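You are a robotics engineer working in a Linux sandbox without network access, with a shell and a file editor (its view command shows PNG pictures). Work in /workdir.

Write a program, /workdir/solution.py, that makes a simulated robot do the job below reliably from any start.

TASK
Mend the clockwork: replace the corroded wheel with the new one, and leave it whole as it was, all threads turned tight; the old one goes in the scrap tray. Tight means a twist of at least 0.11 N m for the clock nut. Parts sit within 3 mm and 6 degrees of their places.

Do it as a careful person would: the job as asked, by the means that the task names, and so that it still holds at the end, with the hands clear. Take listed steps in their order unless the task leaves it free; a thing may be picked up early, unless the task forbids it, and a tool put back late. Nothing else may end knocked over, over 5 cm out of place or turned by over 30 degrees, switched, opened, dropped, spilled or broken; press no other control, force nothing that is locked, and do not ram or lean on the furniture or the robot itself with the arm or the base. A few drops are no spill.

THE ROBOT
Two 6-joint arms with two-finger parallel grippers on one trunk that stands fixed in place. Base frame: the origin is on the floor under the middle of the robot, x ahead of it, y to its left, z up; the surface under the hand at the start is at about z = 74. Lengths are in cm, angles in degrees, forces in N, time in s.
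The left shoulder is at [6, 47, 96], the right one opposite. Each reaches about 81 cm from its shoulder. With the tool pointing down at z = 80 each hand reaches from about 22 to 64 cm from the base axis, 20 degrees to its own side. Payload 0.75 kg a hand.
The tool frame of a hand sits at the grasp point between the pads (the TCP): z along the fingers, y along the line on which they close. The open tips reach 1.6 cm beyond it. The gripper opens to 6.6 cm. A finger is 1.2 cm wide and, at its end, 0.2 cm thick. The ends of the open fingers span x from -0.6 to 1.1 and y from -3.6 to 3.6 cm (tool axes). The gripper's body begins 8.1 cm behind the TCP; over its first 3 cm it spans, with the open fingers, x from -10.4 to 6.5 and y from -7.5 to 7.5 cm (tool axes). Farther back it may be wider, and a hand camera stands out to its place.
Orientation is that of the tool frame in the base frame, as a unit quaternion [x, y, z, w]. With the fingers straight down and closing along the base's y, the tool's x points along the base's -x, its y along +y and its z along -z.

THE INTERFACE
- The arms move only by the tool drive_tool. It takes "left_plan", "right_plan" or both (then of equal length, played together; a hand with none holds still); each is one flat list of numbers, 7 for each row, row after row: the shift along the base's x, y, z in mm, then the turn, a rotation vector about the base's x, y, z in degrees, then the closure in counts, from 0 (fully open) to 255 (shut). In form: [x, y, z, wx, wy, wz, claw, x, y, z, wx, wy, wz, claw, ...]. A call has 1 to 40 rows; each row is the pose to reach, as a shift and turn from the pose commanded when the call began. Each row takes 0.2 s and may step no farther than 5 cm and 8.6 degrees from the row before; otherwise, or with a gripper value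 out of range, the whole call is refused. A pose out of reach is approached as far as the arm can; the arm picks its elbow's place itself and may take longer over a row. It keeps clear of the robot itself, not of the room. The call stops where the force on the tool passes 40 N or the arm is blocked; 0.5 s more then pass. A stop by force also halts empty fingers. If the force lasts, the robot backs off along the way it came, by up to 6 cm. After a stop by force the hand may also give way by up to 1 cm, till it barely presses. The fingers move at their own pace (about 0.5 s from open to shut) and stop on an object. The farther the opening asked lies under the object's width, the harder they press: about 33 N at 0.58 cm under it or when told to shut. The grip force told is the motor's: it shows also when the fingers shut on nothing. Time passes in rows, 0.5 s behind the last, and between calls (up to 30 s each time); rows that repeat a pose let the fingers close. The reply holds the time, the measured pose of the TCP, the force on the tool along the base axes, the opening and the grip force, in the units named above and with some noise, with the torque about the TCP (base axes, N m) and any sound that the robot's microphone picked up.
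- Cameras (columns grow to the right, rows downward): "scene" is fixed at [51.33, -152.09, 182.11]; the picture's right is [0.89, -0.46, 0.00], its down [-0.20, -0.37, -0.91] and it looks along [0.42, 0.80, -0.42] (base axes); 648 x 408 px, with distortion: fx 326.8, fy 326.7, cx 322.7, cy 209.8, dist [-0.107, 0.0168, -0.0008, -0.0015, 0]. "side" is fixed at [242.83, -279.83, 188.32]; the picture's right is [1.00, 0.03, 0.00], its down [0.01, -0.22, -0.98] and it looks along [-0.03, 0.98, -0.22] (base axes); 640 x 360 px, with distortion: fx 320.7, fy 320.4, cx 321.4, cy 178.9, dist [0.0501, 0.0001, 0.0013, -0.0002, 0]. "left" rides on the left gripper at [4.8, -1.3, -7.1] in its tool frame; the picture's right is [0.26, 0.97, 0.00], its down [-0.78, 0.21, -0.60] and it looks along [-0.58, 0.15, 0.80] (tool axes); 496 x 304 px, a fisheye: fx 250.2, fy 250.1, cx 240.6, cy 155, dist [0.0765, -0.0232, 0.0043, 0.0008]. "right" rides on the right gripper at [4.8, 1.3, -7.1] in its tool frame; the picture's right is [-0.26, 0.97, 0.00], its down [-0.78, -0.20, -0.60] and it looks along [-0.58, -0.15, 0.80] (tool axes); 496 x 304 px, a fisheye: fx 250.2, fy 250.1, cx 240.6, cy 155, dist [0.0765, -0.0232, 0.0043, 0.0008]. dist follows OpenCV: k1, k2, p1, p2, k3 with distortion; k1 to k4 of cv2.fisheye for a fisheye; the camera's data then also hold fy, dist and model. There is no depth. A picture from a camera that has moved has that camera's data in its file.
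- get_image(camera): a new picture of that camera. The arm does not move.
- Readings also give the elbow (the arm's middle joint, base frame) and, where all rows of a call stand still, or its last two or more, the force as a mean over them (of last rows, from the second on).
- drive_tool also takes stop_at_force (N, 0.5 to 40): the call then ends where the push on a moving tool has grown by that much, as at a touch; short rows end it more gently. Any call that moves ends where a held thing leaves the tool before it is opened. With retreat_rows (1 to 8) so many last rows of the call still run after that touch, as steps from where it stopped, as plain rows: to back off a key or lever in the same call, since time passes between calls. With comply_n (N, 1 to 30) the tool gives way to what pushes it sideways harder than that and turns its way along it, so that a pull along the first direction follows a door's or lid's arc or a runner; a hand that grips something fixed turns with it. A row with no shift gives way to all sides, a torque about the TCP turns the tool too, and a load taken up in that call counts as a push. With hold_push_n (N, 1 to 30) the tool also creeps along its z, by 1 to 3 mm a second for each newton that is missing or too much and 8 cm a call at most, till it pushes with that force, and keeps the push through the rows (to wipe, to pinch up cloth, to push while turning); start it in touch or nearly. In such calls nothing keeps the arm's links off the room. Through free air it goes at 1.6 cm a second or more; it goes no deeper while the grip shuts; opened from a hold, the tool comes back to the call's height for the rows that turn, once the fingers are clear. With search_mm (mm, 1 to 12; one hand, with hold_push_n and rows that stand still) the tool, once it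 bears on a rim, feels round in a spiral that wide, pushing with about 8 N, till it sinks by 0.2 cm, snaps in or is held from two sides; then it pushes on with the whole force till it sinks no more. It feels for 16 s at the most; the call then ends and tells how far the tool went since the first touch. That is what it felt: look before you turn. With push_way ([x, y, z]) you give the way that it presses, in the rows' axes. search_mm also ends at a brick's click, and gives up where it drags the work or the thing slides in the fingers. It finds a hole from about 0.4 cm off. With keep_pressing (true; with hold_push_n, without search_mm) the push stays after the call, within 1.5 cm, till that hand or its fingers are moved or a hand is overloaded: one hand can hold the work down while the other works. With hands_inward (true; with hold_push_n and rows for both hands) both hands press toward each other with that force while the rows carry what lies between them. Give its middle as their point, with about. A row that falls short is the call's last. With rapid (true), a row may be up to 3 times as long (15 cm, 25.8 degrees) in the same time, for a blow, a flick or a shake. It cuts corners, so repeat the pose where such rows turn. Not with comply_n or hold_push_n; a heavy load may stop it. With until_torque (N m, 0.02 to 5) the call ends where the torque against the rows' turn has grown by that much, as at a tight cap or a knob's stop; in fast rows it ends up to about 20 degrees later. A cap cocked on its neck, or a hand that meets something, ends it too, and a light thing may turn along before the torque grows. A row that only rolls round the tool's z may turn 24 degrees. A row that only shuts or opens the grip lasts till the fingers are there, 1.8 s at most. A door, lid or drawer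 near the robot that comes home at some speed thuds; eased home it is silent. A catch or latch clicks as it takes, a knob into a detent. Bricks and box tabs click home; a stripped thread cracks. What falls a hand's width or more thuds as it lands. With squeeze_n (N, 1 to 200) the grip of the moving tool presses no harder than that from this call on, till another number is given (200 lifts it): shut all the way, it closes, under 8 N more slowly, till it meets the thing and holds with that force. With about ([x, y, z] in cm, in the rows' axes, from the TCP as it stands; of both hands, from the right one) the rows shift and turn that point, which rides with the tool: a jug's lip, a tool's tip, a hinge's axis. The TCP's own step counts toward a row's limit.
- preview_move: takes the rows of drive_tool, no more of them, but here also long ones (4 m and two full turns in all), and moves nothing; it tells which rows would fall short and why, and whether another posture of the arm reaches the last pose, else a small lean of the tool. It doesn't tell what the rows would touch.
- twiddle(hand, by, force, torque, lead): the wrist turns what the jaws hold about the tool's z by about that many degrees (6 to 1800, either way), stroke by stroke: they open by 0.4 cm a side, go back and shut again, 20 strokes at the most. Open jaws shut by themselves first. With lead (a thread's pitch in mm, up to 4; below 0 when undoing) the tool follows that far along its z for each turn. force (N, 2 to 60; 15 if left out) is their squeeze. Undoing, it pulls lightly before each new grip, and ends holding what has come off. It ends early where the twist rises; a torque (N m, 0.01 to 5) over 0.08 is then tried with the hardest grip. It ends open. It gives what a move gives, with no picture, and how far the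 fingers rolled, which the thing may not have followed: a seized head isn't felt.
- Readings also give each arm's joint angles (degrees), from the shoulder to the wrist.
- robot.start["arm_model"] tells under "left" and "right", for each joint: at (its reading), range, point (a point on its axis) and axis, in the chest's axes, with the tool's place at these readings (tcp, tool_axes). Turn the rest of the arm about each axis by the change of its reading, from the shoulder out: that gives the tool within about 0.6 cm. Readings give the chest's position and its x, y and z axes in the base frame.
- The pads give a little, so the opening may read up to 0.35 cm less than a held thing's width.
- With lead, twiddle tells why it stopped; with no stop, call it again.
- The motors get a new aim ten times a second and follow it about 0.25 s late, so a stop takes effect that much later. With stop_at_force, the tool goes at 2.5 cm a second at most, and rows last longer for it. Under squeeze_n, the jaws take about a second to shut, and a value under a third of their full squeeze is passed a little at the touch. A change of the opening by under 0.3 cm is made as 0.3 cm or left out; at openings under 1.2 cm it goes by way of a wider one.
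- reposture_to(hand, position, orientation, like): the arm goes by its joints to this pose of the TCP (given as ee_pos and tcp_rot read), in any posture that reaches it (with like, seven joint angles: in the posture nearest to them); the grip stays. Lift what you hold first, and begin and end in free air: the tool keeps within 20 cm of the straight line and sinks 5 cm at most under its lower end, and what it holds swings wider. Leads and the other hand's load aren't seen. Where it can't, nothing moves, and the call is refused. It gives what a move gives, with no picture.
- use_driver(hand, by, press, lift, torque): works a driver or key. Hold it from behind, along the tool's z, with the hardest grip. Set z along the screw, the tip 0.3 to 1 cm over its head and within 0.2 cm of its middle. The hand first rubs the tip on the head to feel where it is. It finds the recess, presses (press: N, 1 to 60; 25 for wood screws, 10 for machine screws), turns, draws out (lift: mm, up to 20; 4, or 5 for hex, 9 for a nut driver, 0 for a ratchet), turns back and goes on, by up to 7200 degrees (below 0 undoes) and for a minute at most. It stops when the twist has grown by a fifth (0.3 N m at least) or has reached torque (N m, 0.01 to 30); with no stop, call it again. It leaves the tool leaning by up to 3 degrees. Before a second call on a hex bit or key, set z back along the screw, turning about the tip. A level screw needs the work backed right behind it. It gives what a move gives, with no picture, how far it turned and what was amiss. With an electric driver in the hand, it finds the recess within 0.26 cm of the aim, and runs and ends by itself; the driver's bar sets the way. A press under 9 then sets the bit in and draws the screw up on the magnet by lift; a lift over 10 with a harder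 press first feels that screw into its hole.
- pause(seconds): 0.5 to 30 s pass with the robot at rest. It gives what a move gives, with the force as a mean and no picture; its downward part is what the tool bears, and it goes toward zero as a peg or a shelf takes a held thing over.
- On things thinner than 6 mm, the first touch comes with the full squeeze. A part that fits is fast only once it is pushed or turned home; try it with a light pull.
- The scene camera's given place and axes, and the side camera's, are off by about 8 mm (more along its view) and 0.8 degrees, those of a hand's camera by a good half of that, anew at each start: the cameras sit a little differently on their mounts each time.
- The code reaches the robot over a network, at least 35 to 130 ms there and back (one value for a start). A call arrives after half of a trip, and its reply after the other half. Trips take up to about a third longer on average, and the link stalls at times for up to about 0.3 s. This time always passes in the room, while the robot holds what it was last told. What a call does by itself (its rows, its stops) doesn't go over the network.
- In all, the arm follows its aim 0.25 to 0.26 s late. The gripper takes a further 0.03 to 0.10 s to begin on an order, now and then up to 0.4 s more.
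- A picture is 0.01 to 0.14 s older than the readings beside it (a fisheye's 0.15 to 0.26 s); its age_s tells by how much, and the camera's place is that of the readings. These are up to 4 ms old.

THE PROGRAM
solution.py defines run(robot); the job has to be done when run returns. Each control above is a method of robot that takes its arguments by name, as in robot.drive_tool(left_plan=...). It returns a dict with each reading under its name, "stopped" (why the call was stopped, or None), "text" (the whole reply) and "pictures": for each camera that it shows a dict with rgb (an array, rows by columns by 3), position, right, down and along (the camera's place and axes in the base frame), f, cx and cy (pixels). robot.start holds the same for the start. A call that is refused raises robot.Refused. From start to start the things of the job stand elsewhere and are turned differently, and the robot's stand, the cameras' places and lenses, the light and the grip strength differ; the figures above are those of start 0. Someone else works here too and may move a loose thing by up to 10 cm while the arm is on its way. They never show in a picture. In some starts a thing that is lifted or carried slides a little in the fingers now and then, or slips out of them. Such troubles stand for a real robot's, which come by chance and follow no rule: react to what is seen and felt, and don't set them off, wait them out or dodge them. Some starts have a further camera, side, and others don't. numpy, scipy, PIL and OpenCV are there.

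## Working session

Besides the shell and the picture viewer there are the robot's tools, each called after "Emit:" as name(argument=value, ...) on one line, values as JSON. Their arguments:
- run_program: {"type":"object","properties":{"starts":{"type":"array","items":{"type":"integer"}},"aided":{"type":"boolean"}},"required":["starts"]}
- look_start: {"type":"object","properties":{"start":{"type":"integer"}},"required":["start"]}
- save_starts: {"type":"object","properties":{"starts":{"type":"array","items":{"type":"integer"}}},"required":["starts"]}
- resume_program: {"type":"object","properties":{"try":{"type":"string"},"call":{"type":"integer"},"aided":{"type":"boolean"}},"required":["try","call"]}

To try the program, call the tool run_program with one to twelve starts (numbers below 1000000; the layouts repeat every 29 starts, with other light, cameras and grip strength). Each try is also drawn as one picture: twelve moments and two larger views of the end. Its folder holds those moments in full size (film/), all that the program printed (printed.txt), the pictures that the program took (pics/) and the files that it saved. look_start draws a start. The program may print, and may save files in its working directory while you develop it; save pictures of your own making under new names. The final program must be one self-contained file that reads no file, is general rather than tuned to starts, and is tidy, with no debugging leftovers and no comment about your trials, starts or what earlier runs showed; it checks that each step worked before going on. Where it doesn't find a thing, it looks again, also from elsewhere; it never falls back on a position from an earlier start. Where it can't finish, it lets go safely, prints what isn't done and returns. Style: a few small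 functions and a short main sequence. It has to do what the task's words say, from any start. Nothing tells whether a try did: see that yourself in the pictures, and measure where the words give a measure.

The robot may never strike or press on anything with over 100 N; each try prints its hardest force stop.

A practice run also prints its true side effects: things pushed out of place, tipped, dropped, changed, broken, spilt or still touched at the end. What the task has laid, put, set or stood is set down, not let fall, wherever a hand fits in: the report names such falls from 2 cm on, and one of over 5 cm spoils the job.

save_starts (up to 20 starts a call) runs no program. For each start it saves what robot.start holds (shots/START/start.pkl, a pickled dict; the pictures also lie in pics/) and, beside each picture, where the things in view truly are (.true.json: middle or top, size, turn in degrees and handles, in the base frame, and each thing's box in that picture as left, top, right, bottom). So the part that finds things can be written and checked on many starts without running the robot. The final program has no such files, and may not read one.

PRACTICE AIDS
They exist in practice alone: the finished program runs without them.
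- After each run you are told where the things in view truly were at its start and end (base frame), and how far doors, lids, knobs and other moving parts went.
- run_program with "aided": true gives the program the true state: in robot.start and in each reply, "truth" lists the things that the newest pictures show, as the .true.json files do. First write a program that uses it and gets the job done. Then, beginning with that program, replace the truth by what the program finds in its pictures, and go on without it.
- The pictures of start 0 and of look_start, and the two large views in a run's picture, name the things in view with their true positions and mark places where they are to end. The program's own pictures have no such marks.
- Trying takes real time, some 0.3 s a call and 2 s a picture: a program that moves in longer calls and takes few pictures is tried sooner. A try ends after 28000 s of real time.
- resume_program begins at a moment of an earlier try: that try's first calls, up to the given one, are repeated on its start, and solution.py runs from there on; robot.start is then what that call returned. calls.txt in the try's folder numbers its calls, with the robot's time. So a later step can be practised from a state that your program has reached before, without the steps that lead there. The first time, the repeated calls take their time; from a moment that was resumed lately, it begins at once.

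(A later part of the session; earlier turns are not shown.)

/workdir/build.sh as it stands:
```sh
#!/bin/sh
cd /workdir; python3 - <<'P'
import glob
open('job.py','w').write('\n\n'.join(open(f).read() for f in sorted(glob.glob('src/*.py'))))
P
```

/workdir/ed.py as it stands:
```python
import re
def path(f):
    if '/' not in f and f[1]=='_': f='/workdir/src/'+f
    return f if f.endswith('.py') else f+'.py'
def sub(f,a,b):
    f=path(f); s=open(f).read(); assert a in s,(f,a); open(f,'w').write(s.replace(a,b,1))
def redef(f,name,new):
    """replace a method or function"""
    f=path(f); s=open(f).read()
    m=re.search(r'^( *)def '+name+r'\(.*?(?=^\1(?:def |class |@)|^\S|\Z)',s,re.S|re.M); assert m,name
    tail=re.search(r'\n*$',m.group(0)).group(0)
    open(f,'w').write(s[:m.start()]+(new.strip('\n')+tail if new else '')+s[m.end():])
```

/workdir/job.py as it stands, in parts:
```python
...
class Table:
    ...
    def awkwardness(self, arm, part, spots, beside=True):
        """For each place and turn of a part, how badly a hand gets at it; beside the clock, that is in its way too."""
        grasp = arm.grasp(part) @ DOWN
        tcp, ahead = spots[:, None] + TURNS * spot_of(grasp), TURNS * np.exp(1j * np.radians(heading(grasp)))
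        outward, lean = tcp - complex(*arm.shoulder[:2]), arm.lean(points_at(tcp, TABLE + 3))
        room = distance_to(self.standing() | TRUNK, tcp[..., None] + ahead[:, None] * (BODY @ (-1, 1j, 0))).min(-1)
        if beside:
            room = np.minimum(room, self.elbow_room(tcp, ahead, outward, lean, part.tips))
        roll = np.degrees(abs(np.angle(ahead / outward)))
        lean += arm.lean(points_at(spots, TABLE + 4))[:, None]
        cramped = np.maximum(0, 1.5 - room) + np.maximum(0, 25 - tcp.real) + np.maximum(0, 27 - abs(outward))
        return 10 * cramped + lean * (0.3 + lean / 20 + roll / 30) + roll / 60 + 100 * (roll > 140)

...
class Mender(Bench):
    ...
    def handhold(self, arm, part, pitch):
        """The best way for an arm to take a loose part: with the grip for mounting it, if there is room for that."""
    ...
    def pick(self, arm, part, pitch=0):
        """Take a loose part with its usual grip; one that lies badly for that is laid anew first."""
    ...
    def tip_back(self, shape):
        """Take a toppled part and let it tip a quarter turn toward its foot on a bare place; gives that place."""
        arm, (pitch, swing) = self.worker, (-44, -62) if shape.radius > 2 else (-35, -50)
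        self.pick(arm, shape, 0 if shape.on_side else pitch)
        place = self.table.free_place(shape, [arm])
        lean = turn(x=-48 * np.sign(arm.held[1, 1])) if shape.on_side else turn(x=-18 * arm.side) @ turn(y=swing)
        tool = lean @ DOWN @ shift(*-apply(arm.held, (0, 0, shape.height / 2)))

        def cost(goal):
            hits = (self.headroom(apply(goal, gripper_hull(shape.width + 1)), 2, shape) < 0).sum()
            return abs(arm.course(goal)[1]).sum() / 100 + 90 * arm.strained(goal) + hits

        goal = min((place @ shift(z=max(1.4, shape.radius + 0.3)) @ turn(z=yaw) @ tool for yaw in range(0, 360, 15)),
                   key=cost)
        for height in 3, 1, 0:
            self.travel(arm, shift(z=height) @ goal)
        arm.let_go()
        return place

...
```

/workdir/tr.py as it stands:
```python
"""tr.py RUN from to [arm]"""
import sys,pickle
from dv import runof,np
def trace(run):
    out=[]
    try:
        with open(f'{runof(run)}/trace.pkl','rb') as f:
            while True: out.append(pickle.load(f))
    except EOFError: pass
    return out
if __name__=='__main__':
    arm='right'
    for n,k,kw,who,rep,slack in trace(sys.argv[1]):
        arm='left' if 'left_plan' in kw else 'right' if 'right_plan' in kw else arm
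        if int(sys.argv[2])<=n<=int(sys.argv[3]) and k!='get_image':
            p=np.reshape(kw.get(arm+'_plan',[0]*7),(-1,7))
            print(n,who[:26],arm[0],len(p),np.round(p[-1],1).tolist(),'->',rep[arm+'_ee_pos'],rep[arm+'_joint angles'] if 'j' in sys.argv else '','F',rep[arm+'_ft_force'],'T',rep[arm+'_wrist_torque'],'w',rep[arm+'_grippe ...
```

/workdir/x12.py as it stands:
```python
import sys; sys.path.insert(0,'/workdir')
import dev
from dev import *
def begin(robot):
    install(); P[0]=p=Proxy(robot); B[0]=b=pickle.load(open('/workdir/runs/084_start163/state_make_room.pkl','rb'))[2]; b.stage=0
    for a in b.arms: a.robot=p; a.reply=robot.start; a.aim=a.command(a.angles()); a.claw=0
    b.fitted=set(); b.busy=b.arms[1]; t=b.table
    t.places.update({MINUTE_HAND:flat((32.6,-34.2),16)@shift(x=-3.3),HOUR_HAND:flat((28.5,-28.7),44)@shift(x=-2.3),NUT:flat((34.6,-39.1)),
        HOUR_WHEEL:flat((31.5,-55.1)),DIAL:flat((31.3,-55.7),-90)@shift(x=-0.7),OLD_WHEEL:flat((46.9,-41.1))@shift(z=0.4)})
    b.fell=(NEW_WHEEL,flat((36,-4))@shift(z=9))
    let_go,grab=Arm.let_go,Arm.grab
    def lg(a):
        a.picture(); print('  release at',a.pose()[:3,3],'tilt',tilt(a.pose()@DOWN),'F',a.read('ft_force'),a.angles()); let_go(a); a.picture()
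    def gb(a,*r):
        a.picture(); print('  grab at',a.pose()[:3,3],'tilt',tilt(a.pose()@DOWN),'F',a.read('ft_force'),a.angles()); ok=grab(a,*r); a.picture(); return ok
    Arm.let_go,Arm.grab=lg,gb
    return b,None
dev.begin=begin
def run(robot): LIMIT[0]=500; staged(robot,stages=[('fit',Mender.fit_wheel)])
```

```bash
cd /workdir && python3 - <<'E'
from ed import *
sub('e_table','''        return 10 * cramped + lean * (0.3 + lean / 20 + roll / 30) + roll / 60 + 100 * (roll > 140)''',
'''        if beside and part.upright:     # to right a toppled part, the tool needs reach to spare
            cramped += np.maximum(0, abs(outward) - 42) / 10
        return 10 * cramped + lean * (0.3 + lean / 20 + roll / 30) + roll / 60 + 100 * (roll > 140)''')
sub('g_work','''        arm, (pitch, swing) = self.worker, (-44, -62) if shape.radius > 2 else (-35, -50)
        self.pick(arm, shape, 0 if shape.on_side else pitch)
''','''        pitch, swing = (-44, -62) if shape.radius > 2 else (-35 * (not shape.on_side), -50)
        arm = min(self.arms, key=lambda arm: self.handhold(arm, shape, pitch).cost + 5 * (arm is self.helper))
        self.pick(arm, shape, pitch)
''')
E
./build.sh; awk 'length>120' job.py; cp x12.py solution.py
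```

```text
(no output)
```

Emit:
resume_program(try="081_start163", call=533, aided=true)

```text
start 163: the program ran to its end; ended at 967 s after 228 calls; force stops 0; side effects: none; picture: runs/089_start163/film.png
truly, at the start (base frame, cm): clock movement middle [42.7, -14.1, 80.8], turned -65.0 degrees; hour wheel middle [42.7, -14.1, 83.3], turned -65.0 degrees; new wheel middle [39.9, 6.8, 74.9], turned 134.0 degrees; dial ring middle [43.4, -13.8, 83.2], turned -65.0 degrees; minute hand middle [45.7, -12.7, 85.8], turned -65.0 degrees; hour hand middle [44.8, -13.1, 84.7], turned -65.0 degrees; clock nut middle [42.7, -14.1, 87.1], turned -65.0 degrees; corroded wheel middle [38.8, -12.7, 81.7], turned -65.0 degrees; scrap tray top [47.0, -41.0, 74.4], turned -90.0 degrees; scrap tray middle [47.0, -41.0, 75.2], turned -90.0 degrees; leaflet middle [69.7, -34.8, 87.3], turned -93.0 degrees
truly, at the end (base frame, cm): clock movement middle [42.7, -14.1, 80.8], turned -65.0 degrees; hour wheel middle [31.5, -55.1, 75.8], turned -116.0 degrees; new wheel middle [38.8, -12.7, 81.7], turned -9.0 degrees; dial ring middle [31.3, -55.7, 74.4], turned -180.0 degrees; minute hand middle [32.6, -34.2, 74.5], turned -74.0 degrees; hour hand middle [28.5, -28.7, 74.5], turned -46.0 degrees; clock nut middle [34.6, -39.1, 74.7], turned -38.0 degrees; corroded wheel middle [46.9, -41.1, 75.3], turned -45.0 degrees; scrap tray top [47.0, -41.0, 74.4], turned -90.0 degrees; scrap tray middle [47.0, -41.0, 75.2], turned -90.0 degrees; leaflet middle [69.7, -34.8, 87.3], turned -93.0 degrees; leaflet middle [69.1, 19.5, 87.3], turned 90.0 degrees
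done fit  lost ['new wheel', 'new wheel'] calls 228 pics 47 real 327
```

```bash
cd /workdir && cp old/solution_081.py solution.py; d=$(ls -d runs/*_start163 | tail -1); echo $d; grep -c "meet the robot" $d/log.txt; grep -E 'STATE|truth new|HUNT|HOLD|release|grab|>>' $d/log.txt | grep -v "meet the robot" | cut -c1-170 | head -40; ls x*.py; for f in x9.py x10.py x11.py; do echo "== $f"; cat $f; done
```

```text
runs/089_start163
0
      truth new wheel [34.2, 0.4, 74.9] yaw 47 tilt 180 z [74.0, 75.7]
  release at [36.56 -3.96 94.93] tilt 1.8479585547619322 F [0.3, 0.1, -2.0] [53.8 38.5 52.4  0.7 92.  24. ]
=== STATE lost1_new_wheel t=627.5 calls 5
  [2] HUNT new wheel#0 0.90 [34.07  0.73 73.98] yaw -0 tilt 1 (11s) truth [34.2, 0.4, 74.9] yaw 47 tilt 180 z [74.0, 75.7]
  [5] HUNT new wheel#0 0.84 [34.06  0.43 74.31] yaw -0 tilt 1 (2s) truth [34.2, 0.4, 74.9] yaw 47 tilt 180 z [74.0, 75.7]
  HOLD left new wheel#0 hits 0 cost 7.2 turned 45 usual True tilt 44
  grab at [35.08  1.21 75.72] tilt 43.99968695891637 F [-4.2, 3.4, 2.0] [-44.8  56.8  68.1 -45.5  65.3 -60.7]
    grip grab<take<pick 5.88 25.9 N at [35.1  1.2 75.7] F [-2.5, 1.6, 2.7]
      truth new wheel [34.3, 0.3, 74.9] yaw 47 tilt 180 z [74.0, 75.7]
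      truth new wheel [34.0, 0.4, 79.2] yaw 46 tilt 179 z [78.3, 80.1]
      truth new wheel [32.0, 14.9, 77.3] yaw 209 tilt 76 z [73.4, 81.3]
  release at [33.04 15.33 78.06] tilt 63.56772332792886 F [-3.5, 2.3, 1.4] [-32.2  57.3  74.8 -40.5  95.5 126.6]
      truth new wheel [34.4, 16.9, 74.9] yaw 186 tilt 0 z [74.0, 75.7]
  [14] HUNT new wheel 0.92 [34.04 16.92 74.09] yaw 0 tilt 1 (12s) truth [34.4, 16.9, 74.9] yaw 186 tilt 0 z [74.0, 75.7]
  [17] HUNT new wheel 0.94 [34.07 16.93 74.27] yaw -0 tilt 1 (2s) truth [34.4, 16.9, 74.9] yaw 186 tilt 0 z [74.0, 75.7]
  HOLD left new wheel hits 0 cost 0.0 turned 315 usual True tilt 0
  grab at [34.23 16.83 76.31] tilt 0.2656149019595003 F [0.8, -0.1, 0.8] [-49.   32.  104.7   3.8  41.9   0.3]
    grip grab<take<pick 1.45 26.2 N at [34.2  16.83 76.29] F [1.5, -0.3, 3.3]
      truth new wheel [34.5, 16.8, 79.5] yaw 185 tilt 0 z [78.6, 80.3]
      truth new wheel [34.0, 1.9, 74.9] yaw 171 tilt 0 z [74.0, 75.7]
  release at [33.94  1.79 76.34] tilt 0.978036388341 F [-2.4, 3.3, 7.6] [-60.4  49.4  69.6   3.9  58.5   3.7]
      truth new wheel [34.0, 1.8, 74.9] yaw 170 tilt 0 z [74.0, 75.7]
=== STATE fit_new_wheel t=824.9 calls 126
  HOLD right new wheel hits 0 cost 0.0 turned 120 usual True tilt 0
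  grab at [34.14  2.27 76.21] tilt 1.6178563923521052 F [-0.9, 0.8, 2.8] [59.4 56.6 54.9  1.  68.  -3.7]
    grip grab<take<pick 1.45 25.5 N at [34.16  2.28 76.17] F [0.9, 0.9, 3.7]
      truth new wheel [34.2, 1.7, 74.9] yaw 170 tilt 0 z [74.0, 75.7]
      truth new wheel [33.6, 1.6, 78.8] yaw 169 tilt 2 z [77.8, 79.8]
   >> drive_tool stopped in row 4 (right hand): the held thing left the tool; the commanded pose is now the measured one
      truth new wheel [35.1, -1.7, 74.9] yaw 144 tilt 0 z [74.0, 75.7]
  release at [34.9  -1.23 83.87] tilt 0.6183971270929918 F [0.1, 0.3, -1.9] [57.  45.1 61.9  0.7 74.  12.9]
=== STATE lost2_new_wheel t=857.8 calls 156
  [32] HUNT new wheel 0.89 [35.   -1.36 74.01] yaw 0 tilt 1 (10s) truth [35.1, -1.7, 74.9] yaw 144 tilt 0 z [74.0, 75.7]
  [35] HUNT new wheel 0.97 [34.97 -1.35 74.29] yaw -0 tilt 0 (2s) truth [35.1, -1.7, 74.9] yaw 144 tilt 0 z [74.0, 75.7]
=== STATE fit_new_wheel t=914.6 calls 184
  HOLD right new wheel hits 0 cost 0.2 turned 45 usual True tilt 0
  grab at [35.23 -1.09 76.35] tilt 0.36306952448514496 F [1.6, 3.0, 0.6] [56.5 52.2 63.6  1.3 65.   9.5]
    grip grab<take<pick 1.45 25.7 N at [35.16 -1.39 76.34] F [-3.6, -4.4, -0.1]
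      truth new wheel [35.1, -2.0, 74.9] yaw 144 tilt 0 z [74.0, 75.7]
      truth new wheel [35.0, -1.4, 78.9] yaw 144 tilt 0 z [78.1, 79.8]
x1.py
x10.py
x11.py
x12.py
x2.py
x3.py
x4.py
x5.py
x6.py
x7.py
x8.py
x9.py
== x9.py
import sys; sys.path.insert(0,'/workdir')
import dev
from dev import *
def begin(robot):
    install(); P[0]=p=Proxy(robot); B[0]=b=pickle.load(open('/workdir/runs/070_start139/state_fit_wheel.pkl','rb'))[2]
    for a in b.arms: a.robot=p; a.reply=robot.start; a.aim=a.command(a.angles()); a.claw=0
    return b,None
dev.begin=begin
def first(b):
    t=b.table; b.busy=b.worker
    t.places.update({MINUTE_HAND:flat((30.3,14.2),-89)@shift(x=-3.3),HOUR_HAND:flat((51.3,40.7),15)@shift(x=-2.3),NUT:flat((31.4,2.1))})
    t.places.pop(HOUR_WHEEL); b.fitted.add(HOUR_WHEEL); b.finished=frozenset([HOUR_WHEEL]); b.fell=(DIAL,flat((48.2,9.3))@shift(z=15))
def dial(b): b.put_back(DIAL)
def run(robot): staged(robot,stages=[('x',None)]*5+[('dial',dial)],first=first)
== x10.py
import sys; sys.path.insert(0,'/workdir')
from dev import *
def trial(b):
    a=b.worker
    def gap(tag):
        with contextlib.redirect_stdout(None):
            held=a.held; a.look(); g=twist(np.eye(4),inv(b.seat(a,DIAL))@a.pose()@a.held); h=twist(inv(held),inv(a.held)); a.held=held
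        print('##',tag,'GAP',g,'inhand',h,'F',a.read('ft_force'),'T',a.read('wrist_torque'),tru('dial ring'))
    for give in 0.02,0.02,0.035,0.01,0.02:
        job.GIVE=give
        b.take_hold(a,DIAL)
        ok=a.draw_up(11); gap(f'give {give} came {ok}')
        if ok: b.fitted.remove(DIAL); a.look(); b.mount(a)
        else: a.let_go()
def run(robot): staged(robot,stages=[('x',None)]*2+[('trial',trial)])
== x11.py
import sys; sys.path.insert(0,'/workdir')
from dev import *
def trial(b):
    a=b.worker; see=b.see_clock
    b.put_back(HOUR_HAND); a.picture(); print('## mounted snapped',a.snapped,tru('hour hand'))
    off=(0,0.28)
    def s(arm):
        v=see(arm); b.clock=b.clock@shift(*off); return v
    b.see_clock=s; b.press_home(); del b.see_clock
    print('## off',off,'snapped',a.snapped,'angle',b.hand_angle(HOUR_HAND),tru('hour hand'))
def run(robot): LIMIT[0]=900; staged(robot,stages=[('x',None)]*5+[('trial',trial)])
```

```bash
cd /workdir; for f in x5.py x6.py x7.py x8.py; do echo "== $f"; cat $f; done; sed -n '/^def begin/,$p' dev.py; grep -l 'tip_back' runs/*/log.txt
```

```text
== x5.py
import sys; sys.path.insert(0,'/workdir')
from dev import *
# practice: topple the small parts on the table, then recover them
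def topple(b,part,twice):
    head=TOPPLED[part][0]; b.table.places[head]=b.table.places.pop(part)
    try:
        last=b.tip_back(head)
        if twice:
            sh=b.look_for(part,last)
            if sh and sh.lean[0]:
                sh.lean=(48,0)
                try: last=b.tip_back(sh)
                finally: sh.lean=(-48,0)
        return last
    except Lost as e: return e.pose
def lose(b,part,last):
    f=[Lost(part,last)]
    def step(b):
        if f: raise f.pop()
    b.attempt(step)
PLAN=(MINUTE_HAND,1),(MINUTE_HAND,1); LIMIT[0]=1300
def first(b):
    for part,twice in PLAN:
        print('##### topple',part.name)
        lose(b,part,topple(b,part,twice))
    b.stage=99
def run(robot): staged(robot,first=first)
== x6.py
import sys; sys.path.insert(0,'/workdir')
from dev import *
def run(robot):
    p=Proxy(robot); b=Mender(p); b.clock=flat((38.5,1.1),-8); b.busy=b.arms[0]
    m0=Arm.move
    def move(a,g):
        ok=m0(a,g); print('move',g[:3,3],'->',a.pose()[:3,3],ok,a.read('ft_force')); return ok
    Arm.move=move
    b.rest(b.arms[0])
== x7.py
import sys; sys.path.insert(0,'/workdir')
import dev
from dev import *
def begin(robot):
    install(); P[0]=p=Proxy(robot); B[0]=b=pickle.load(open('/workdir/runs/067_start110/state_strip_hour_wheel.pkl','rb'))[2]
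    for a in b.arms: a.robot=p; a.reply=robot.start; a.aim=a.command(a.angles()); a.claw=0
    return b,None
dev.begin=begin
def first(b):
    t=b.table; b.busy=None
    for a in b.arms: b.rest(a)
    b.busy=b.worker
    t.places.update({DIAL:flat((37.6,32.5),43)@shift(x=-0.66),MINUTE_HAND:flat((30,12.2),269)@shift(x=-3.3),HOUR_HAND:flat((50.6,40.2),-1)@shift(x=-2.3),NUT:flat((32.2,1))})
    b.fitted.discard(HOUR_WHEEL); b.fell=(HOUR_WHEEL,flat((42.3,20.9))@shift(z=10))
def run(robot): staged(robot,first=first)
== x8.py
import sys; sys.path.insert(0,'/workdir')
from dev import *
def run(robot): staged(robot,until=None)
def begin(robot):
    install(); P[0]=p=Proxy(robot)
    if 'arm_model' in robot.start and robot.start['clock']==0:
        B[0]=Mender(p); return B[0],None
    s=robot.start; key=f"{s['clock']}_{s['left_ee_pos']}_{s['right_ee_pos']}".replace(' ','')
    for f in sorted(glob.glob('/workdir/runs/*/state_*.pkl'))[::-1]:
        try: name,k,b=pickle.load(open(f,'rb'))
        except Exception: continue
        nums=lambda t:np.array(re.findall(r'-?[0-9.]+',t),float)
        if abs(nums(k)-nums(key)).max()<0.9:
            print('resumed',f)
            for x in b.arms: x.robot=p; x.reply=s
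            B[0]=b; return b,name
    raise RuntimeError('no state '+key)
def load(f):
    d=pickle.load(open(f,'rb')); d['pic']['rgb']=cv2.imdecode(d['png'],1); return d
def view_of(d):
    v=View(d['pic'],d['tool'],d['mount'])
    for sg in (1,-1): v.hide(apply(v.tool,finger_hull(d['width'],sg)))
    return v
PARTS={p.name:p for p in vars(job).values() if isinstance(p,Part)}
def label(p): return p.name+(f'#{TOPPLED[p.upright].index(p)}' if p.upright else '')
def part_named(n): return TOPPLED[PARTS[n.split('#')[0]]][int(n[-1])] if '#' in n else PARTS[n]
Part.__reduce__=lambda s:(part_named,(label(s),))

import contextlib,traceback
def staged(robot,stages=None,until=None,first=None):
    """runs the stages from the resumed one on, logging to log.txt"""
    global T0; T0=t0=time.time(); stages=stages or [(f.__name__,f) for f in STEPS.values()]+[('withdraw',Mender.withdraw)]
    fetch0,recover0=Mender.fetch,Mender.recover
    def fetch(b,a,part,*r):
        if not a.load and 'recover' not in [f.name for f in traceback.extract_stack()]: b.fell=None; save(b,stages[b.stage][0]+'_'+part.name.replace(' ','_'))
        return fetch0(b,a,part,*r)
    def recover(b,part,last):
        b.fell=(part,last); b.losses=getattr(b,'losses',0)+1; save(b,f'lost{b.losses}_'+part.name.replace(' ','_')); b.fell=None; LOST.append(part.name)
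        return recover0(b,part,last)
    Mender.fetch,Mender.recover=fetch,recover; LOST=[]
    with open('log.txt','w',buffering=1) as f, contextlib.redirect_stdout(f):
        b,name=begin(robot); done=name; err=''; b.stage=getattr(b,'stage',0)
        try:
            if first: first(b)
            while b.stage<len(stages):
                n,fn=stages[b.stage]
                def step(b):
                    fell,b.fell=getattr(b,'fell',None),None
                    if fell: raise Lost(*fell)
                    fn(b)
                b.attempt(step); b.stage+=1; save(b,n); done=n
                if n==until: break
        except Exception as e:
            traceback.print_exc(file=f); err=repr(e)
            try:
                a=b.busy or b.worker; a.picture(); a.load=None; a.move(a.reachable(raised(a.pose()))); a.picture()
            except Exception: pass
    print('done',done,err,'lost',LOST,'calls',P[0].calls,'pics',P[0].n,'real',round(time.time()-t0))
Part.__repr__=label
runs/055_start78/log.txt
runs/056_start78/log.txt
runs/057_start78/log.txt
runs/058_start78/log.txt
runs/059_start78/log.txt
runs/085_start163/log.txt
runs/086_start163/log.txt
runs/087_start163/log.txt
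runs/088_start163/log.txt
runs/089_start163/log.txt
```

```bash
cd /workdir && for r in 055 056 057 058 059; do echo "== $r"; grep -E 'resumed|#####|HUNT|HOLD' runs/${r}_start78/log.txt | cut -c1-150 | awk 'NR<=22'; done; grep -H 'STATE strip_dial\|STATE strip ' runs/*/log.txt | tail -20
```

```text
== 055
resumed /workdir/runs/054_start78/state_strip_dial_ring.pkl
##### topple clock nut
  HOLD right clock nut#0 hits 0 cost 3.8 turned 0 usual True tilt 30
##### topple minute hand
  HOLD right minute hand#0 hits 0 cost 3.8 turned 0 usual True tilt 30
  [2] HUNT minute hand#1 0.42 [ 46.96 -30.75  74.08] yaw 63 tilt 8 (27s) truth [49.1, -28.0, 74.6] yaw -24 tilt 90 z [73.3, 75.9]
  [5] HUNT minute hand#1 0.54 [ 47.15 -30.88  74.29] yaw 66 tilt 1 (6s) truth [49.1, -28.0, 74.6] yaw -24 tilt 90 z [73.3, 75.9]
  HOLD right minute hand#1 hits 0 cost 0.6 turned 0 usual True tilt 0
  [9] HUNT minute hand 0.57 [ 45.93 -32.82  73.94] yaw -90 tilt 2 (25s) truth [46.4, -36.3, 74.5] yaw 269 tilt 0 z [74.0, 75.0]
  [12] HUNT minute hand 0.85 [ 45.82 -32.85  74.16] yaw -90 tilt 1 (6s) truth [46.4, -36.3, 74.5] yaw 269 tilt 0 z [74.0, 75.0]
##### topple hour hand
  HOLD right hour hand#0 hits 0 cost 3.8 turned 0 usual True tilt 30
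  [16] HUNT hour hand#1 0.71 [ 53.44 -28.79  73.85] yaw 26 tilt 2 (25s) truth [56.0, -28.0, 74.8] yaw -63 tilt 90 z [73.4, 76.2]
  [19] HUNT hour hand#1 0.76 [ 53.34 -28.89  74.09] yaw 27 tilt 2 (6s) truth [56.0, -28.0, 74.8] yaw -63 tilt 90 z [73.4, 76.2]
  HOLD right hour hand#1 hits 0 cost 26.9 turned 0 usual True tilt 0
  [23] HUNT hour hand#1 0.75 [ 51.17 -29.17  73.91] yaw -167 tilt 2 (24s) truth [49.4, -29.9, 74.8] yaw 103 tilt 90 z [73.4, 76.2]
  [26] HUNT hour hand#1 0.73 [ 51.03 -29.16  74.13] yaw -166 tilt 2 (6s) truth [49.4, -29.9, 74.8] yaw 103 tilt 90 z [73.4, 76.2]
  HOLD right hour hand#1 hits 0 cost 8.6 turned 180 usual True tilt 0
  [30] HUNT hour hand#1 0.78 [ 50.75 -28.94  73.97] yaw -164 tilt 3 (24s) truth [49.0, -29.8, 74.8] yaw 105 tilt 90 z [73.4, 76.2]
  [33] HUNT hour hand#1 0.79 [ 50.64 -29.    74.13] yaw -165 tilt 1 (5s) truth [49.0, -29.8, 74.8] yaw 105 tilt 90 z [73.4, 76.2]
  HOLD right hour hand#1 hits 0 cost 10.1 turned 180 usual True tilt 0
  [37] HUNT hour hand#1 0.74 [ 50.79 -29.04  73.95] yaw -167 tilt 2 (25s) truth [49.0, -29.7, 74.8] yaw 101 tilt 90 z [73.4, 76.2]
== 056
resumed /workdir/runs/054_start78/state_strip_dial_ring.pkl
##### topple clock nut
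  HOLD right clock nut#0 hits 0 cost 3.8 turned 0 usual True tilt 30
  [1] HUNT clock nut#1 0.41 [ 41.59 -53.82  74.53] yaw -112 tilt 4 (17s) truth [42.2, -54.0, 75.0] yaw -85 tilt 90 z [74.0, 76.1]
  [4] HUNT clock nut#1 0.27 [ 41.74 -53.97  74.16] yaw -169 tilt 6 (2s) truth [42.2, -54.0, 75.0] yaw -85 tilt 90 z [74.0, 76.1]
  [7] HUNT clock nut#0 0.13 [50.53 -4.06 80.45] yaw -0 tilt 2 (10s) truth None
  [10] HUNT clock nut#1 0.12 [ 41.94 -13.94  81.25] yaw 71 tilt 2 (12s) truth [42.2, -54.0, 75.0] yaw -85 tilt 90 z [74.0, 76.1]
  [13] HUNT clock nut 0.21 [43.3  -5.99 85.38] yaw -0 tilt 12 (14s) truth [42.2, -54.0, 75.0] yaw -85 tilt 90 z [74.0, 76.1]
  [16] HUNT clock nut 0.02 [42.74 -4.88 83.59] yaw -0 tilt 3 (1s) truth None
  [19] HUNT clock nut#0 0.17 [ 46.07 -33.01  75.56] yaw 0 tilt 8 (14s) truth [42.2, -54.0, 75.0] yaw -85 tilt 90 z [74.0, 76.1]
  [22] HUNT clock nut#0 0.18 [43.7  19.62 75.75] yaw 1 tilt 11 (15s) truth [42.2, -54.0, 75.0] yaw -85 tilt 90 z [74.0, 76.1]
  [25] HUNT clock nut 0.13 [43.46 19.74 76.76] yaw 0 tilt 3 (2s) truth [42.2, -54.0, 75.0] yaw -85 tilt 90 z [74.0, 76.1]
  [28] HUNT clock nut#1 0.43 [ 41.71 -53.83  74.02] yaw -142 tilt 5 (16s) truth [42.2, -54.0, 75.0] yaw -85 tilt 90 z [74.0, 76.1]
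  [31] HUNT clock nut#1 0.23 [ 41.72 -53.98  74.22] yaw -172 tilt 8 (2s) truth [42.2, -54.0, 75.0] yaw -85 tilt 90 z [74.0, 76.1]
  [34] HUNT clock nut#1 0.15 [45.97 -8.52 85.94] yaw 161 tilt 4 (11s) truth None
  HOLD right dial ring hits 0 cost 0.0 turned 0 usual True tilt 0
  HOLD right hour wheel hits 0 cost 0.1 turned 0 usual True tilt 0
  [41] HUNT clock nut#1 0.31 [ 41.71 -53.94  73.73] yaw -159 tilt 8 (16s) truth [42.2, -54.0, 75.0] yaw -85 tilt 90 z [74.0, 76.1]
  [44] HUNT clock nut#1 0.22 [ 41.48 -53.68  74.63] yaw -149 tilt 15 (2s) truth [42.2, -54.0, 75.0] yaw -85 tilt 90 z [74.0, 76.1]
  [47] HUNT clock nut#1 0.11 [ 43.75 -24.84  79.55] yaw -88 tilt 8 (11s) truth None
  [50] HUNT clock nut 0.18 [ 38.05 -24.    83.8 ] yaw -0 tilt 3 (13s) truth [42.2, -54.0, 75.0] yaw -85 tilt 90 z [74.0, 76.1]
  [53] HUNT clock nut#1 0.07 [ 39.2  -22.23  76.75] yaw -63 tilt 1 (2s) truth [42.2, -54.0, 75.0] yaw -85 tilt 90 z [74.0, 76.1]
== 057
resumed /workdir/runs/054_start78/state_strip_dial_ring.pkl
##### topple clock nut
  HOLD right clock nut#0 hits 0 cost 3.8 turned 0 usual True tilt 30
  [1] HUNT clock nut#1 0.53 [ 41.49 -53.2   74.01] yaw 94 tilt 4 (36s) truth [41.8, -53.3, 75.0] yaw 184 tilt 90 z [73.6, 76.5]
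  [4] HUNT clock nut#1 0.49 [ 41.57 -53.46  74.19] yaw 93 tilt 14 (4s) truth [41.8, -53.3, 75.0] yaw 184 tilt 90 z [73.6, 76.5]
  HOLD right clock nut#1 hits 0 cost 3.1 turned 180 usual True tilt 14
  [8] HUNT clock nut#0 0.62 [ 41.32 -52.79  74.14] yaw 0 tilt 19 (29s) truth [41.7, -52.9, 75.0] yaw -67 tilt 46 z [73.4, 76.6]
  [11] HUNT clock nut 0.42 [ 41.16 -52.78  74.27] yaw -1 tilt 17 (4s) truth [41.7, -52.9, 75.0] yaw -67 tilt 46 z [73.4, 76.6]
##### topple clock nut
  HOLD right clock nut#0 hits 0 cost 3.3 turned 255 usual True tilt 13
  [15] HUNT clock nut#1 0.69 [ 41.7  -52.99  74.24] yaw -159 tilt 14 (32s) truth [42.2, -53.6, 75.0] yaw -76 tilt 90 z [73.6, 76.5]
  [18] HUNT clock nut#1 0.81 [ 41.67 -53.23  74.3 ] yaw -166 tilt 2 (4s) truth [42.2, -53.6, 75.0] yaw -76 tilt 90 z [73.6, 76.5]
  HOLD right clock nut#1 hits 0 cost 0.4 turned 180 usual True tilt 0
  [22] HUNT clock nut#0 0.79 [ 41.12 -52.24  74.04] yaw 0 tilt 3 (32s) truth [41.5, -52.3, 74.7] yaw 231 tilt 180 z [74.0, 75.5]
  [25] HUNT clock nut#0 0.79 [ 41.01 -52.24  74.26] yaw -0 tilt 1 (4s) truth [41.5, -52.3, 74.7] yaw 231 tilt 180 z [74.0, 75.5]
  HOLD right clock nut#0 hits 0 cost 3.9 turned 345 usual True tilt 30
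  [29] HUNT clock nut#1 0.61 [ 40.83 -53.09  74.05] yaw -82 tilt 4 (34s) truth [41.5, -53.2, 75.0] yaw -81 tilt 90 z [74.0, 76.1]
  [32] HUNT clock nut#1 0.63 [ 40.81 -53.31  74.22] yaw -82 tilt 8 (4s) truth [41.5, -53.2, 75.0] yaw -81 tilt 90 z [74.0, 76.1]
  HOLD right clock nut#1 hits 0 cost 1.1 turned 0 usual True tilt 0
  [36] HUNT clock nut#1 0.34 [ 41.38 -53.21  73.79] yaw 121 tilt 14 (34s) truth [41.8, -53.3, 75.0] yaw 15 tilt 46 z [73.7, 76.3]
  [39] HUNT clock nut#1 0.31 [ 40.88 -53.38  74.22] yaw -82 tilt 21 (4s) truth [41.8, -53.3, 75.0] yaw 15 tilt 46 z [73.7, 76.3]
  [42] HUNT clock nut#1 0.15 [ 46.63 -20.11  83.42] yaw -166 tilt 8 (21s) truth None
== 058
resumed /workdir/runs/054_start78/state_strip_dial_ring.pkl
##### topple clock nut
  HOLD right clock nut#0 hits 0 cost 3.8 turned 0 usual True tilt 30
  [1] HUNT clock nut#1 0.58 [ 41.43 -53.17  74.09] yaw 96 tilt 7 (45s) truth [41.8, -53.3, 75.0] yaw 185 tilt 90 z [73.6, 76.5]
  [4] HUNT clock nut#1 0.53 [ 41.6  -53.28  74.11] yaw 95 tilt 6 (4s) truth [41.8, -53.3, 75.0] yaw 185 tilt 90 z [73.6, 76.5]
  HOLD right clock nut#1 hits 0 cost 1.3 turned 180 usual True tilt 0
  [8] HUNT clock nut 0.77 [ 40.92 -53.21  74.31] yaw 0 tilt 42 (48s) truth [41.5, -52.8, 75.0] yaw -61 tilt 46 z [73.4, 76.6]
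  [11] HUNT clock nut 0.83 [ 40.89 -53.29  74.66] yaw -7 tilt 46 (4s) truth [41.5, -52.8, 75.0] yaw -61 tilt 46 z [73.4, 76.6]
##### topple clock nut
  HOLD right clock nut#0 hits 0 cost 3.4 turned 270 usual True tilt 17
  [15] HUNT clock nut#1 0.64 [ 41.5  -52.22  74.19] yaw -163 tilt 16 (52s) truth [42.0, -52.8, 75.0] yaw -76 tilt 90 z [73.6, 76.5]
  [18] HUNT clock nut#1 0.30 [ 41.19 -52.79  74.29] yaw -48 tilt 7 (4s) truth [42.0, -52.8, 75.0] yaw -76 tilt 90 z [73.6, 76.5]
  [21] HUNT clock nut#0 0.17 [ 52.68 -21.02  74.53] yaw 0 tilt 5 (34s) truth None
  [24] HUNT clock nut#0 0.19 [ 38.1  -23.96  83.96] yaw 0 tilt 9 (43s) truth [42.0, -52.8, 75.0] yaw -76 tilt 90 z [73.6, 76.5]
  [27] HUNT clock nut 0.14 [ 38.19 -22.34  76.84] yaw -13 tilt 56 (4s) truth [42.0, -52.8, 75.0] yaw -76 tilt 90 z [73.6, 76.5]
  [30] HUNT clock nut#1 0.21 [47.59 -7.24 85.4 ] yaw 97 tilt 6 (42s) truth [42.0, -52.8, 75.0] yaw -76 tilt 90 z [73.6, 76.5]
  [33] HUNT clock nut 0.09 [49.63 -6.32 83.65] yaw -3 tilt 54 (3s) truth [42.0, -52.8, 75.0] yaw -76 tilt 90 z [73.6, 76.5]
  [36] HUNT clock nut#1 0.25 [ 43.69 -19.85  85.68] yaw 7 tilt 2 (48s) truth [42.0, -52.8, 75.0] yaw -76 tilt 90 z [73.6, 76.5]
  [39] HUNT clock nut#1 0.13 [ 45.87 -19.97  83.91] yaw -123 tilt 10 (4s) truth [42.0, -52.8, 75.0] yaw -76 tilt 90 z [73.6, 76.5]
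  [42] HUNT clock nut#1 0.17 [43.6  19.35 75.54] yaw -50 tilt 21 (50s) truth [42.0, -52.8, 75.0] yaw -76 tilt 90 z [73.6, 76.5]
  [45] HUNT clock nut#1 0.74 [ 41.65 -52.42  74.12] yaw -164 tilt 13 (48s) truth [42.0, -52.8, 75.0] yaw -76 tilt 90 z [73.6, 76.5]
  [48] HUNT clock nut#1 0.78 [ 41.38 -52.51  74.28] yaw -166 tilt 1 (4s) truth [42.0, -52.8, 75.0] yaw -76 tilt 90 z [73.6, 76.5]
== 059
resumed /workdir/runs/054_start78/state_strip_dial_ring.pkl
##### topple minute hand
  HOLD right minute hand#0 hits 0 cost 4.4 turned 0 usual True tilt 35
  [1] HUNT minute hand 0.74 [ 45.54 -33.23  73.93] yaw 9 tilt 2 (34s) truth [49.3, -32.9, 74.5] yaw 9 tilt 0 z [74.0, 75.0]
  [4] HUNT minute hand 0.83 [ 45.44 -33.26  74.11] yaw 8 tilt 1 (11s) truth [49.3, -32.9, 74.5] yaw 9 tilt 0 z [74.0, 75.0]
##### topple minute hand
  HOLD right minute hand#0 hits 0 cost 4.4 turned 0 usual True tilt 35
  [9] HUNT minute hand#1 0.40 [ 47.12 -30.99  74.33] yaw 70 tilt 12 (32s) truth [48.9, -28.2, 74.6] yaw -23 tilt 90 z [73.3, 75.9]
  [12] HUNT minute hand#1 0.60 [ 47.06 -31.13  74.29] yaw 67 tilt 4 (11s) truth [48.9, -28.2, 74.6] yaw -23 tilt 90 z [73.3, 75.9]
  HOLD right minute hand#1 hits 0 cost 0.6 turned 0 usual True tilt 0
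  [17] HUNT minute hand 0.64 [ 46.48 -32.6   74.07] yaw 69 tilt 7 (33s) truth [48.3, -29.7, 74.2] yaw 249 tilt 173 z [73.2, 75.3]
  [20] HUNT minute hand#0 0.82 [ 46.41 -32.74  74.26] yaw 69 tilt 8 (11s) truth [48.3, -29.7, 74.2] yaw 249 tilt 173 z [73.2, 75.3]
  HOLD right minute hand#0 hits 0 cost 13.3 turned 210 usual False tilt 20
  HOLD right minute hand#0 hits 0 cost 11.8 turned 330 usual False tilt 20
  HOLD right minute hand#0 hits 0 cost 4.6 turned 0 usual True tilt 35
  [27] HUNT minute hand#2 0.21 [ 46.49 -32.84  74.09] yaw -149 tilt 7 (30s) truth [47.8, -32.1, 77.9] yaw -33 tilt 90 z [73.7, 82.1]
  [30] HUNT minute hand#2 0.22 [ 46.48 -32.97  74.21] yaw -99 tilt 5 (10s) truth [47.8, -32.1, 77.9] yaw -33 tilt 90 z [73.7, 82.1]
  [33] HUNT minute hand#2 0.25 [ 31.36 -12.28  80.12] yaw -127 tilt 4 (24s) truth [47.8, -32.1, 77.9] yaw -33 tilt 90 z [73.7, 82.1]
  [36] HUNT minute hand 0.09 [ 30.78 -12.31  79.48] yaw 92 tilt 15 (10s) truth [47.8, -32.1, 77.9] yaw -33 tilt 90 z [73.7, 82.1]
  [39] HUNT minute hand#2 0.19 [ 39.84 -24.94  81.79] yaw 148 tilt 6 (24s) truth [47.8, -32.1, 77.9] yaw -33 tilt 90 z [73.7, 82.1]
  [42] HUNT minute hand#2 0.07 [ 41.27 -26.01  83.48] yaw 152 tilt 2 (10s) truth [47.8, -32.1, 77.9] yaw -33 tilt 90 z [73.7, 82.1]
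  [45] HUNT minute hand#2 0.12 [40.44  0.9  80.74] yaw 54 tilt 10 (31s) truth [47.8, -32.1, 77.9] yaw -33 tilt 90 z [73.7, 82.1]
runs/060_start93/log.txt:=== STATE strip_dial_ring t=362.3 calls 277
runs/060_start93/log.txt:=== STATE strip t=485.9 calls 402
runs/060_start94/log.txt:=== STATE strip_dial_ring t=371.3 calls 277
runs/060_start94/log.txt:=== STATE strip t=492.9 calls 402
runs/060_start95/log.txt:=== STATE strip_dial_ring t=380.7 calls 281
runs/060_start95/log.txt:=== STATE strip t=507.2 calls 400
runs/060_start96/log.txt:=== STATE strip_dial_ring t=387.0 calls 288
runs/060_start96/log.txt:=== STATE strip t=585.1 calls 495
runs/067_start105/log.txt:=== STATE strip_dial_ring t=378.0 calls 288
runs/067_start105/log.txt:=== STATE strip t=508.4 calls 415
runs/067_start110/log.txt:=== STATE strip_dial_ring t=370.6 calls 272
runs/067_start110/log.txt:=== STATE strip t=491.8 calls 391
runs/067_start120/log.txt:=== STATE strip_dial_ring t=360.3 calls 275
runs/067_start120/log.txt:=== STATE strip t=516.3 calls 439
runs/068_start110/log.txt:=== STATE strip t=977.2 calls 185
runs/070_start139/log.txt:=== STATE strip_dial_ring t=369.5 calls 270
runs/070_start139/log.txt:=== STATE strip t=487.7 calls 389
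runs/074_start145/log.txt:=== STATE strip_dial_ring t=364.3 calls 294
runs/074_start153/log.txt:=== STATE strip_dial_ring t=389.8 calls 291
runs/074_start153/log.txt:=== STATE strip t=519.0 calls 414
```

```bash
cd /workdir && sed -n '290,292p' runs/074_start153/calls.txt; sed -i 's/^PLAN=.*/PLAN=(HOUR_HAND,0),(NUT,0),(MINUTE_HAND,0); LIMIT[0]=1300/' x5.py; cp x5.py solution.py
```

```text
290 389.8 s drive_tool
291 389.9 s get_image
292 392.2 s drive_tool
```

Emit:
resume_program(try="074_start153", call=291, aided=true)

```text
start 153: the program ran to its end; ended at 1140 s after 328 calls; force stops 0; side effects: none; picture: runs/090_start153/film.png
truly, at the start (base frame, cm): clock movement middle [44.3, -8.8, 80.8], turned -47.0 degrees; hour wheel middle [44.3, -8.8, 83.3], turned -47.0 degrees; new wheel middle [52.7, 19.6, 74.9], turned 127.0 degrees; dial ring middle [44.8, -8.3, 83.2], turned -47.0 degrees; minute hand middle [46.7, -6.5, 85.8], turned -47.0 degrees; hour hand middle [46.0, -7.2, 84.7], turned -47.0 degrees; clock nut middle [44.3, -8.8, 87.1], turned -47.0 degrees; corroded wheel middle [40.1, -8.6, 81.7], turned -47.0 degrees; scrap tray top [52.0, -46.0, 74.4], turned -90.0 degrees; scrap tray middle [52.0, -46.0, 75.2], turned -90.0 degrees
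truly, at the end (base frame, cm): clock movement middle [44.3, -8.8, 80.8], turned -47.0 degrees; hour wheel middle [44.3, -8.8, 83.3], turned -47.0 degrees; new wheel middle [52.7, 19.6, 74.9], turned 127.0 degrees; dial ring middle [44.8, -8.3, 83.2], turned -47.0 degrees; minute hand middle [44.9, -32.9, 74.5], turned 165.0 degrees; hour hand middle [47.6, -36.4, 74.5], turned -137.0 degrees; clock nut middle [31.0, -17.5, 75.0], turned -152.0 degrees; corroded wheel middle [40.1, -8.6, 81.7], turned -47.0 degrees; scrap tray top [52.0, -46.0, 74.4], turned -90.0 degrees; scrap tray middle [52.0, -46.0, 75.2], turned -90.0 degrees; leaflet middle [72.0, -34.9, 87.3], turned -90.0 degrees
done strip_dial_ring  lost ['hour hand', 'clock nut', 'minute hand'] calls 328 pics 48 real 804
```

```bash
cd /workdir && cp old/solution_081.py solution.py; d=$(ls -d runs/*_start153 | tail -1); echo $d; grep -c "meet the robot" $d/log.txt; grep -E 'resumed|#####|HUNT|HOLD|>>|Error|Trouble' $d/log.txt | grep -v "meet the robot" | cut -c1-170 | head -60
```

```text
runs/090_start153
0
resumed /workdir/runs/074_start153/state_strip_dial_ring.pkl
##### topple hour hand
  HOLD right hour hand#0 hits 0 cost 4.4 turned 0 usual True tilt 35
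   >> drive_tool right hand out of reach, approached as far as the arm can: row 6 (row 6: joint 5 at its end (1 is at the shoulder); short by 1.6 cm and 1.0 degrees)
  [2] HUNT hour hand#1 0.76 [ 45.64 -34.34  74.01] yaw 110 tilt 4 (30s) truth [44.5, -32.1, 74.8] yaw 20 tilt 90 z [73.4, 76.2]
  [5] HUNT hour hand#1 0.71 [ 45.66 -34.46  74.27] yaw 110 tilt 5 (10s) truth [44.5, -32.1, 74.8] yaw 20 tilt 90 z [73.4, 76.2]
  HOLD right hour hand#1 hits 0 cost 1.5 turned 0 usual True tilt 0
   >> drive_tool right hand out of reach, approached as far as the arm can: row 5 (row 5: joint 5 at its end (1 is at the shoulder); short by 2.3 cm and 0.0 degrees)
  [10] HUNT hour hand 0.87 [ 46.38 -34.84  74.18] yaw -49 tilt 3 (29s) truth [47.6, -36.4, 74.5] yaw -47 tilt 0 z [74.0, 75.0]
  [13] HUNT hour hand 0.94 [ 46.34 -34.87  74.17] yaw -48 tilt 1 (10s) truth [47.6, -36.4, 74.5] yaw -47 tilt 0 z [74.0, 75.0]
##### topple clock nut
  HOLD right clock nut#0 hits 0 cost 4.5 turned 0 usual True tilt 35
  [18] HUNT clock nut#1 0.67 [ 40.27 -43.96  74.03] yaw -10 tilt 5 (44s) truth [39.9, -43.7, 75.0] yaw 77 tilt 90 z [73.7, 76.4]
  [21] HUNT clock nut#1 0.87 [ 40.34 -44.12  74.27] yaw -13 tilt 10 (4s) truth [39.9, -43.7, 75.0] yaw 77 tilt 90 z [73.7, 76.4]
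  HOLD right clock nut#1 hits 0 cost 0.3 turned 0 usual True tilt 0
  [26] HUNT clock nut#1 0.56 [ 31.57 -17.69  73.8 ] yaw -1 tilt 11 (41s) truth [31.0, -17.5, 75.0] yaw -62 tilt 46 z [73.5, 76.5]
  [29] HUNT clock nut 0.74 [ 31.48 -18.16  74.62] yaw -1 tilt 46 (4s) truth [31.0, -17.5, 75.0] yaw -62 tilt 46 z [73.5, 76.5]
##### topple minute hand
  HOLD right minute hand#0 hits 0 cost 4.5 turned 0 usual True tilt 35
   >> drive_tool right hand out of reach, approached as far as the arm can: row 6 (row 6: joint 5 at its end (1 is at the shoulder); short by 2.0 cm and 0.0 degrees)
  [34] HUNT minute hand#1 0.72 [ 46.1  -29.15  74.22] yaw 60 tilt 10 (29s) truth [47.3, -26.1, 74.6] yaw -32 tilt 90 z [73.3, 75.9]
  [37] HUNT minute hand#1 0.81 [ 46.   -29.05  74.38] yaw 58 tilt 6 (10s) truth [47.3, -26.1, 74.6] yaw -32 tilt 90 z [73.3, 75.9]
  HOLD right minute hand#1 hits 0 cost 0.6 turned 0 usual True tilt 0
   >> drive_tool right hand out of reach, approached as far as the arm can: row 6 (row 6: joint 5 at its end (1 is at the shoulder); short by 2.8 cm and 0.0 degrees)
  [42] HUNT minute hand 0.88 [ 46.11 -29.82  74.07] yaw -104 tilt 2 (27s) truth [44.9, -32.9, 74.5] yaw 255 tilt 0 z [74.0, 75.0]
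  [45] HUNT minute hand 0.91 [ 46.05 -29.86  74.18] yaw -105 tilt 1 (9s) truth [44.9, -32.9, 74.5] yaw 255 tilt 0 z [74.0, 75.0]
```

```bash
cd /workdir && grep -c 'joint 5 at its end' runs/*/log.txt | grep -v ':0'; python3 - <<'E'
from tr import *
T=trace('90_153')
idx=[i for i,t in enumerate(T) if 'joint 5' in t[4].get('text','')]
for i in idx[:2]:
  for n,k,kw,who,rep,slack in T[i-2:i+7]:
    if k!='get_image':
        p=np.reshape(kw.get('right_plan',[0]*7),(-1,7))
        print(n,who[:24],len(p),np.round(p[-1][:6],0).tolist(),rep['right_ee_pos'],rep['right_joint angles'],rep['right_ft_force'],'J5' if 'joint 5' in rep.get('text','') else '')
  print()
E
```

```text
runs/055_start78/log.txt:1
runs/056_start78/log.txt:1
runs/057_start78/log.txt:1
runs/058_start78/log.txt:1
runs/090_start153/log.txt:4
32 drive<grip<let_go 3 [0.0, 0.0, 0.0, 0.0, 0.0, 0.0] [47.84, -32.21, 78.98] [25.4, 67.2, 0.0, 42.0, -14.9, 116.8, -164.3] [1.5, 0.8, -2.4] 
33 drive<move<let_go 3 [14.0, 16.0, 21.0, 2.0, -5.0, 0.0] [49.31, -30.88, 80.87] [26.0, 66.7, 0.0, 37.0, -14.9, 117.6, -163.7] [-0.7, 0.1, -1.4] 
34 drive<move<travel 7 [-6.0, -4.0, 143.0, 1.0, -6.0, -1.0] [49.15, -31.01, 93.49] [26.3, 53.0, 0.0, 37.7, -17.1, 125.4, -164.4] [-0.2, 0.4, -2.3] J5
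35 drive<move<travel 17 [-15.0, -109.0, 10.0, 9.0, -40.0, -79.0] [47.71, -41.56, 95.33] [6.8, 14.6, 0.0, 91.3, 1.4, 74.3, -98.1] [5.8, 0.0, -0.1] 
36 drive<move<travel 3 [-2.0, 0.0, -13.0, 0.0, 2.0, 1.0] [47.58, -41.51, 94.93] [6.6, 15.1, 0.0, 91.5, 2.0, 74.6, -98.9] [-0.1, 1.1, 1.5] 
37 drive<grip<circle 3 [0.0, 0.0, 0.0, 0.0, 0.0, 0.0] [47.57, -41.57, 94.91] [6.6, 15.1, 0.0, 91.5, 1.8, 74.6, -98.9] [0.9, -0.3, 1.4] 
39 drive<move<travel 15 [-88.0, 51.0, 9.0, -1.0, 2.0, -90.0] [38.87, -36.65, 95.49] [16.7, 1.1, 0.0, 109.2, 1.6, 70.3, 1.0] [4.1, 0.4, 0.2] 
40 drive<move<travel 3 [1.0, -5.0, -13.0, 0.0, 2.0, -0.0] [38.85, -36.95, 94.84] [15.9, 1.7, 0.0, 109.8, 2.1, 69.7, 0.5] [-0.2, 0.6, 1.4] 

84 drive<grip<let_go 3 [0.0, 0.0, 0.0, 0.0, 0.0, 0.0] [46.58, -34.69, 76.59] [23.1, 64.4, 0.0, 52.7, -14.1, 109.1, 71.0] [-3.8, -1.2, 0.5] 
85 drive<move<let_go 3 [14.0, 18.0, 18.0, 0.0, -0.0, 1.0] [48.08, -33.03, 78.65] [24.2, 66.8, 0.0, 43.0, -14.6, 115.5, 69.5] [-7.0, -3.6, 1.6] 
86 drive<move<travel 7 [-4.0, -3.0, 178.0, 1.0, -1.0, 1.0] [48.06, -33.23, 90.02] [24.2, 55.3, 0.0, 43.2, -16.7, 125.3, 65.4] [8.8, 4.1, -0.6] J5
87 drive<move<travel 24 [-7.0, -82.0, 40.0, 54.0, 24.0, 130.0] [47.44, -41.02, 94.29] [8.3, 16.5, 0.0, 90.6, -0.2, 75.8, -85.4] [5.3, 1.9, 0.2] 
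88 drive<move<travel 3 [-1.0, -7.0, 4.0, 2.0, -3.0, 11.0] [47.43, -41.65, 94.72] [6.5, 14.0, 0.0, 93.5, 1.8, 72.2, -99.1] [5.4, 0.8, 0.6] 
89 drive<move<travel 3 [4.0, 6.0, -3.0, -0.0, 2.0, -0.0] [47.5, -41.35, 94.79] [6.9, 15.1, 0.0, 91.7, 1.9, 74.3, -98.8] [-4.0, 0.0, -0.8] 
90 drive<grip<circle 3 [0.0, 0.0, 0.0, 0.0, 0.0, 0.0] [47.5, -41.34, 94.84] [6.9, 15.2, 0.0, 91.5, 1.9, 74.6, -98.8] [-4.2, -1.2, -1.0] 
92 drive<move<travel 15 [-90.0, 44.0, 6.0, -0.0, 2.0, -90.0] [38.94, -36.96, 95.47] [16.2, 1.1, 0.0, 109.2, 1.4, 70.3, 0.6] [3.8, 0.8, 0.2] 
```

```bash
cd /workdir && ./build.sh && cp job.py solution.py && cp job.py old/solution_091.py && cp -r src old/src_091 && python3 -m pyflakes solution.py 2>/dev/null; sed -n 1,30p solution.py
```

```text
"""Mends the clockwork: strips the clock's front, swaps the corroded wheel and builds it all up again.

Poses are 4 x 4 matrices in cm and degrees. The clock's frame lies on the table under its middle, with x
toward twelve o'clock; a part's frame lies at its foot, with x toward twelve as well.
"""
from collections import namedtuple
from contextlib import suppress
from copy import copy
from dataclasses import dataclass, replace
from itertools import product

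import cv2
import numpy as np
from numpy.linalg import inv, norm
from scipy.ndimage import binary_opening, distance_transform_edt, gaussian_filter1d, map_coordinates
from scipy.optimize import least_squares
from scipy.spatial.transform import Rotation

TABLE = 74.0        # height of the table
CARRY = 95.0        # height of the TCP at which any part clears the clock
TIPS = 1.6          # how far the fingertips reach beyond the TCP
PADS = 0.27         # where the middle of the pads lies along the tool's x


class Trouble(Exception):
    """A step did not work."""


class Lost(Trouble):
    """A part has left the fingers, or is not where it lay."""
```

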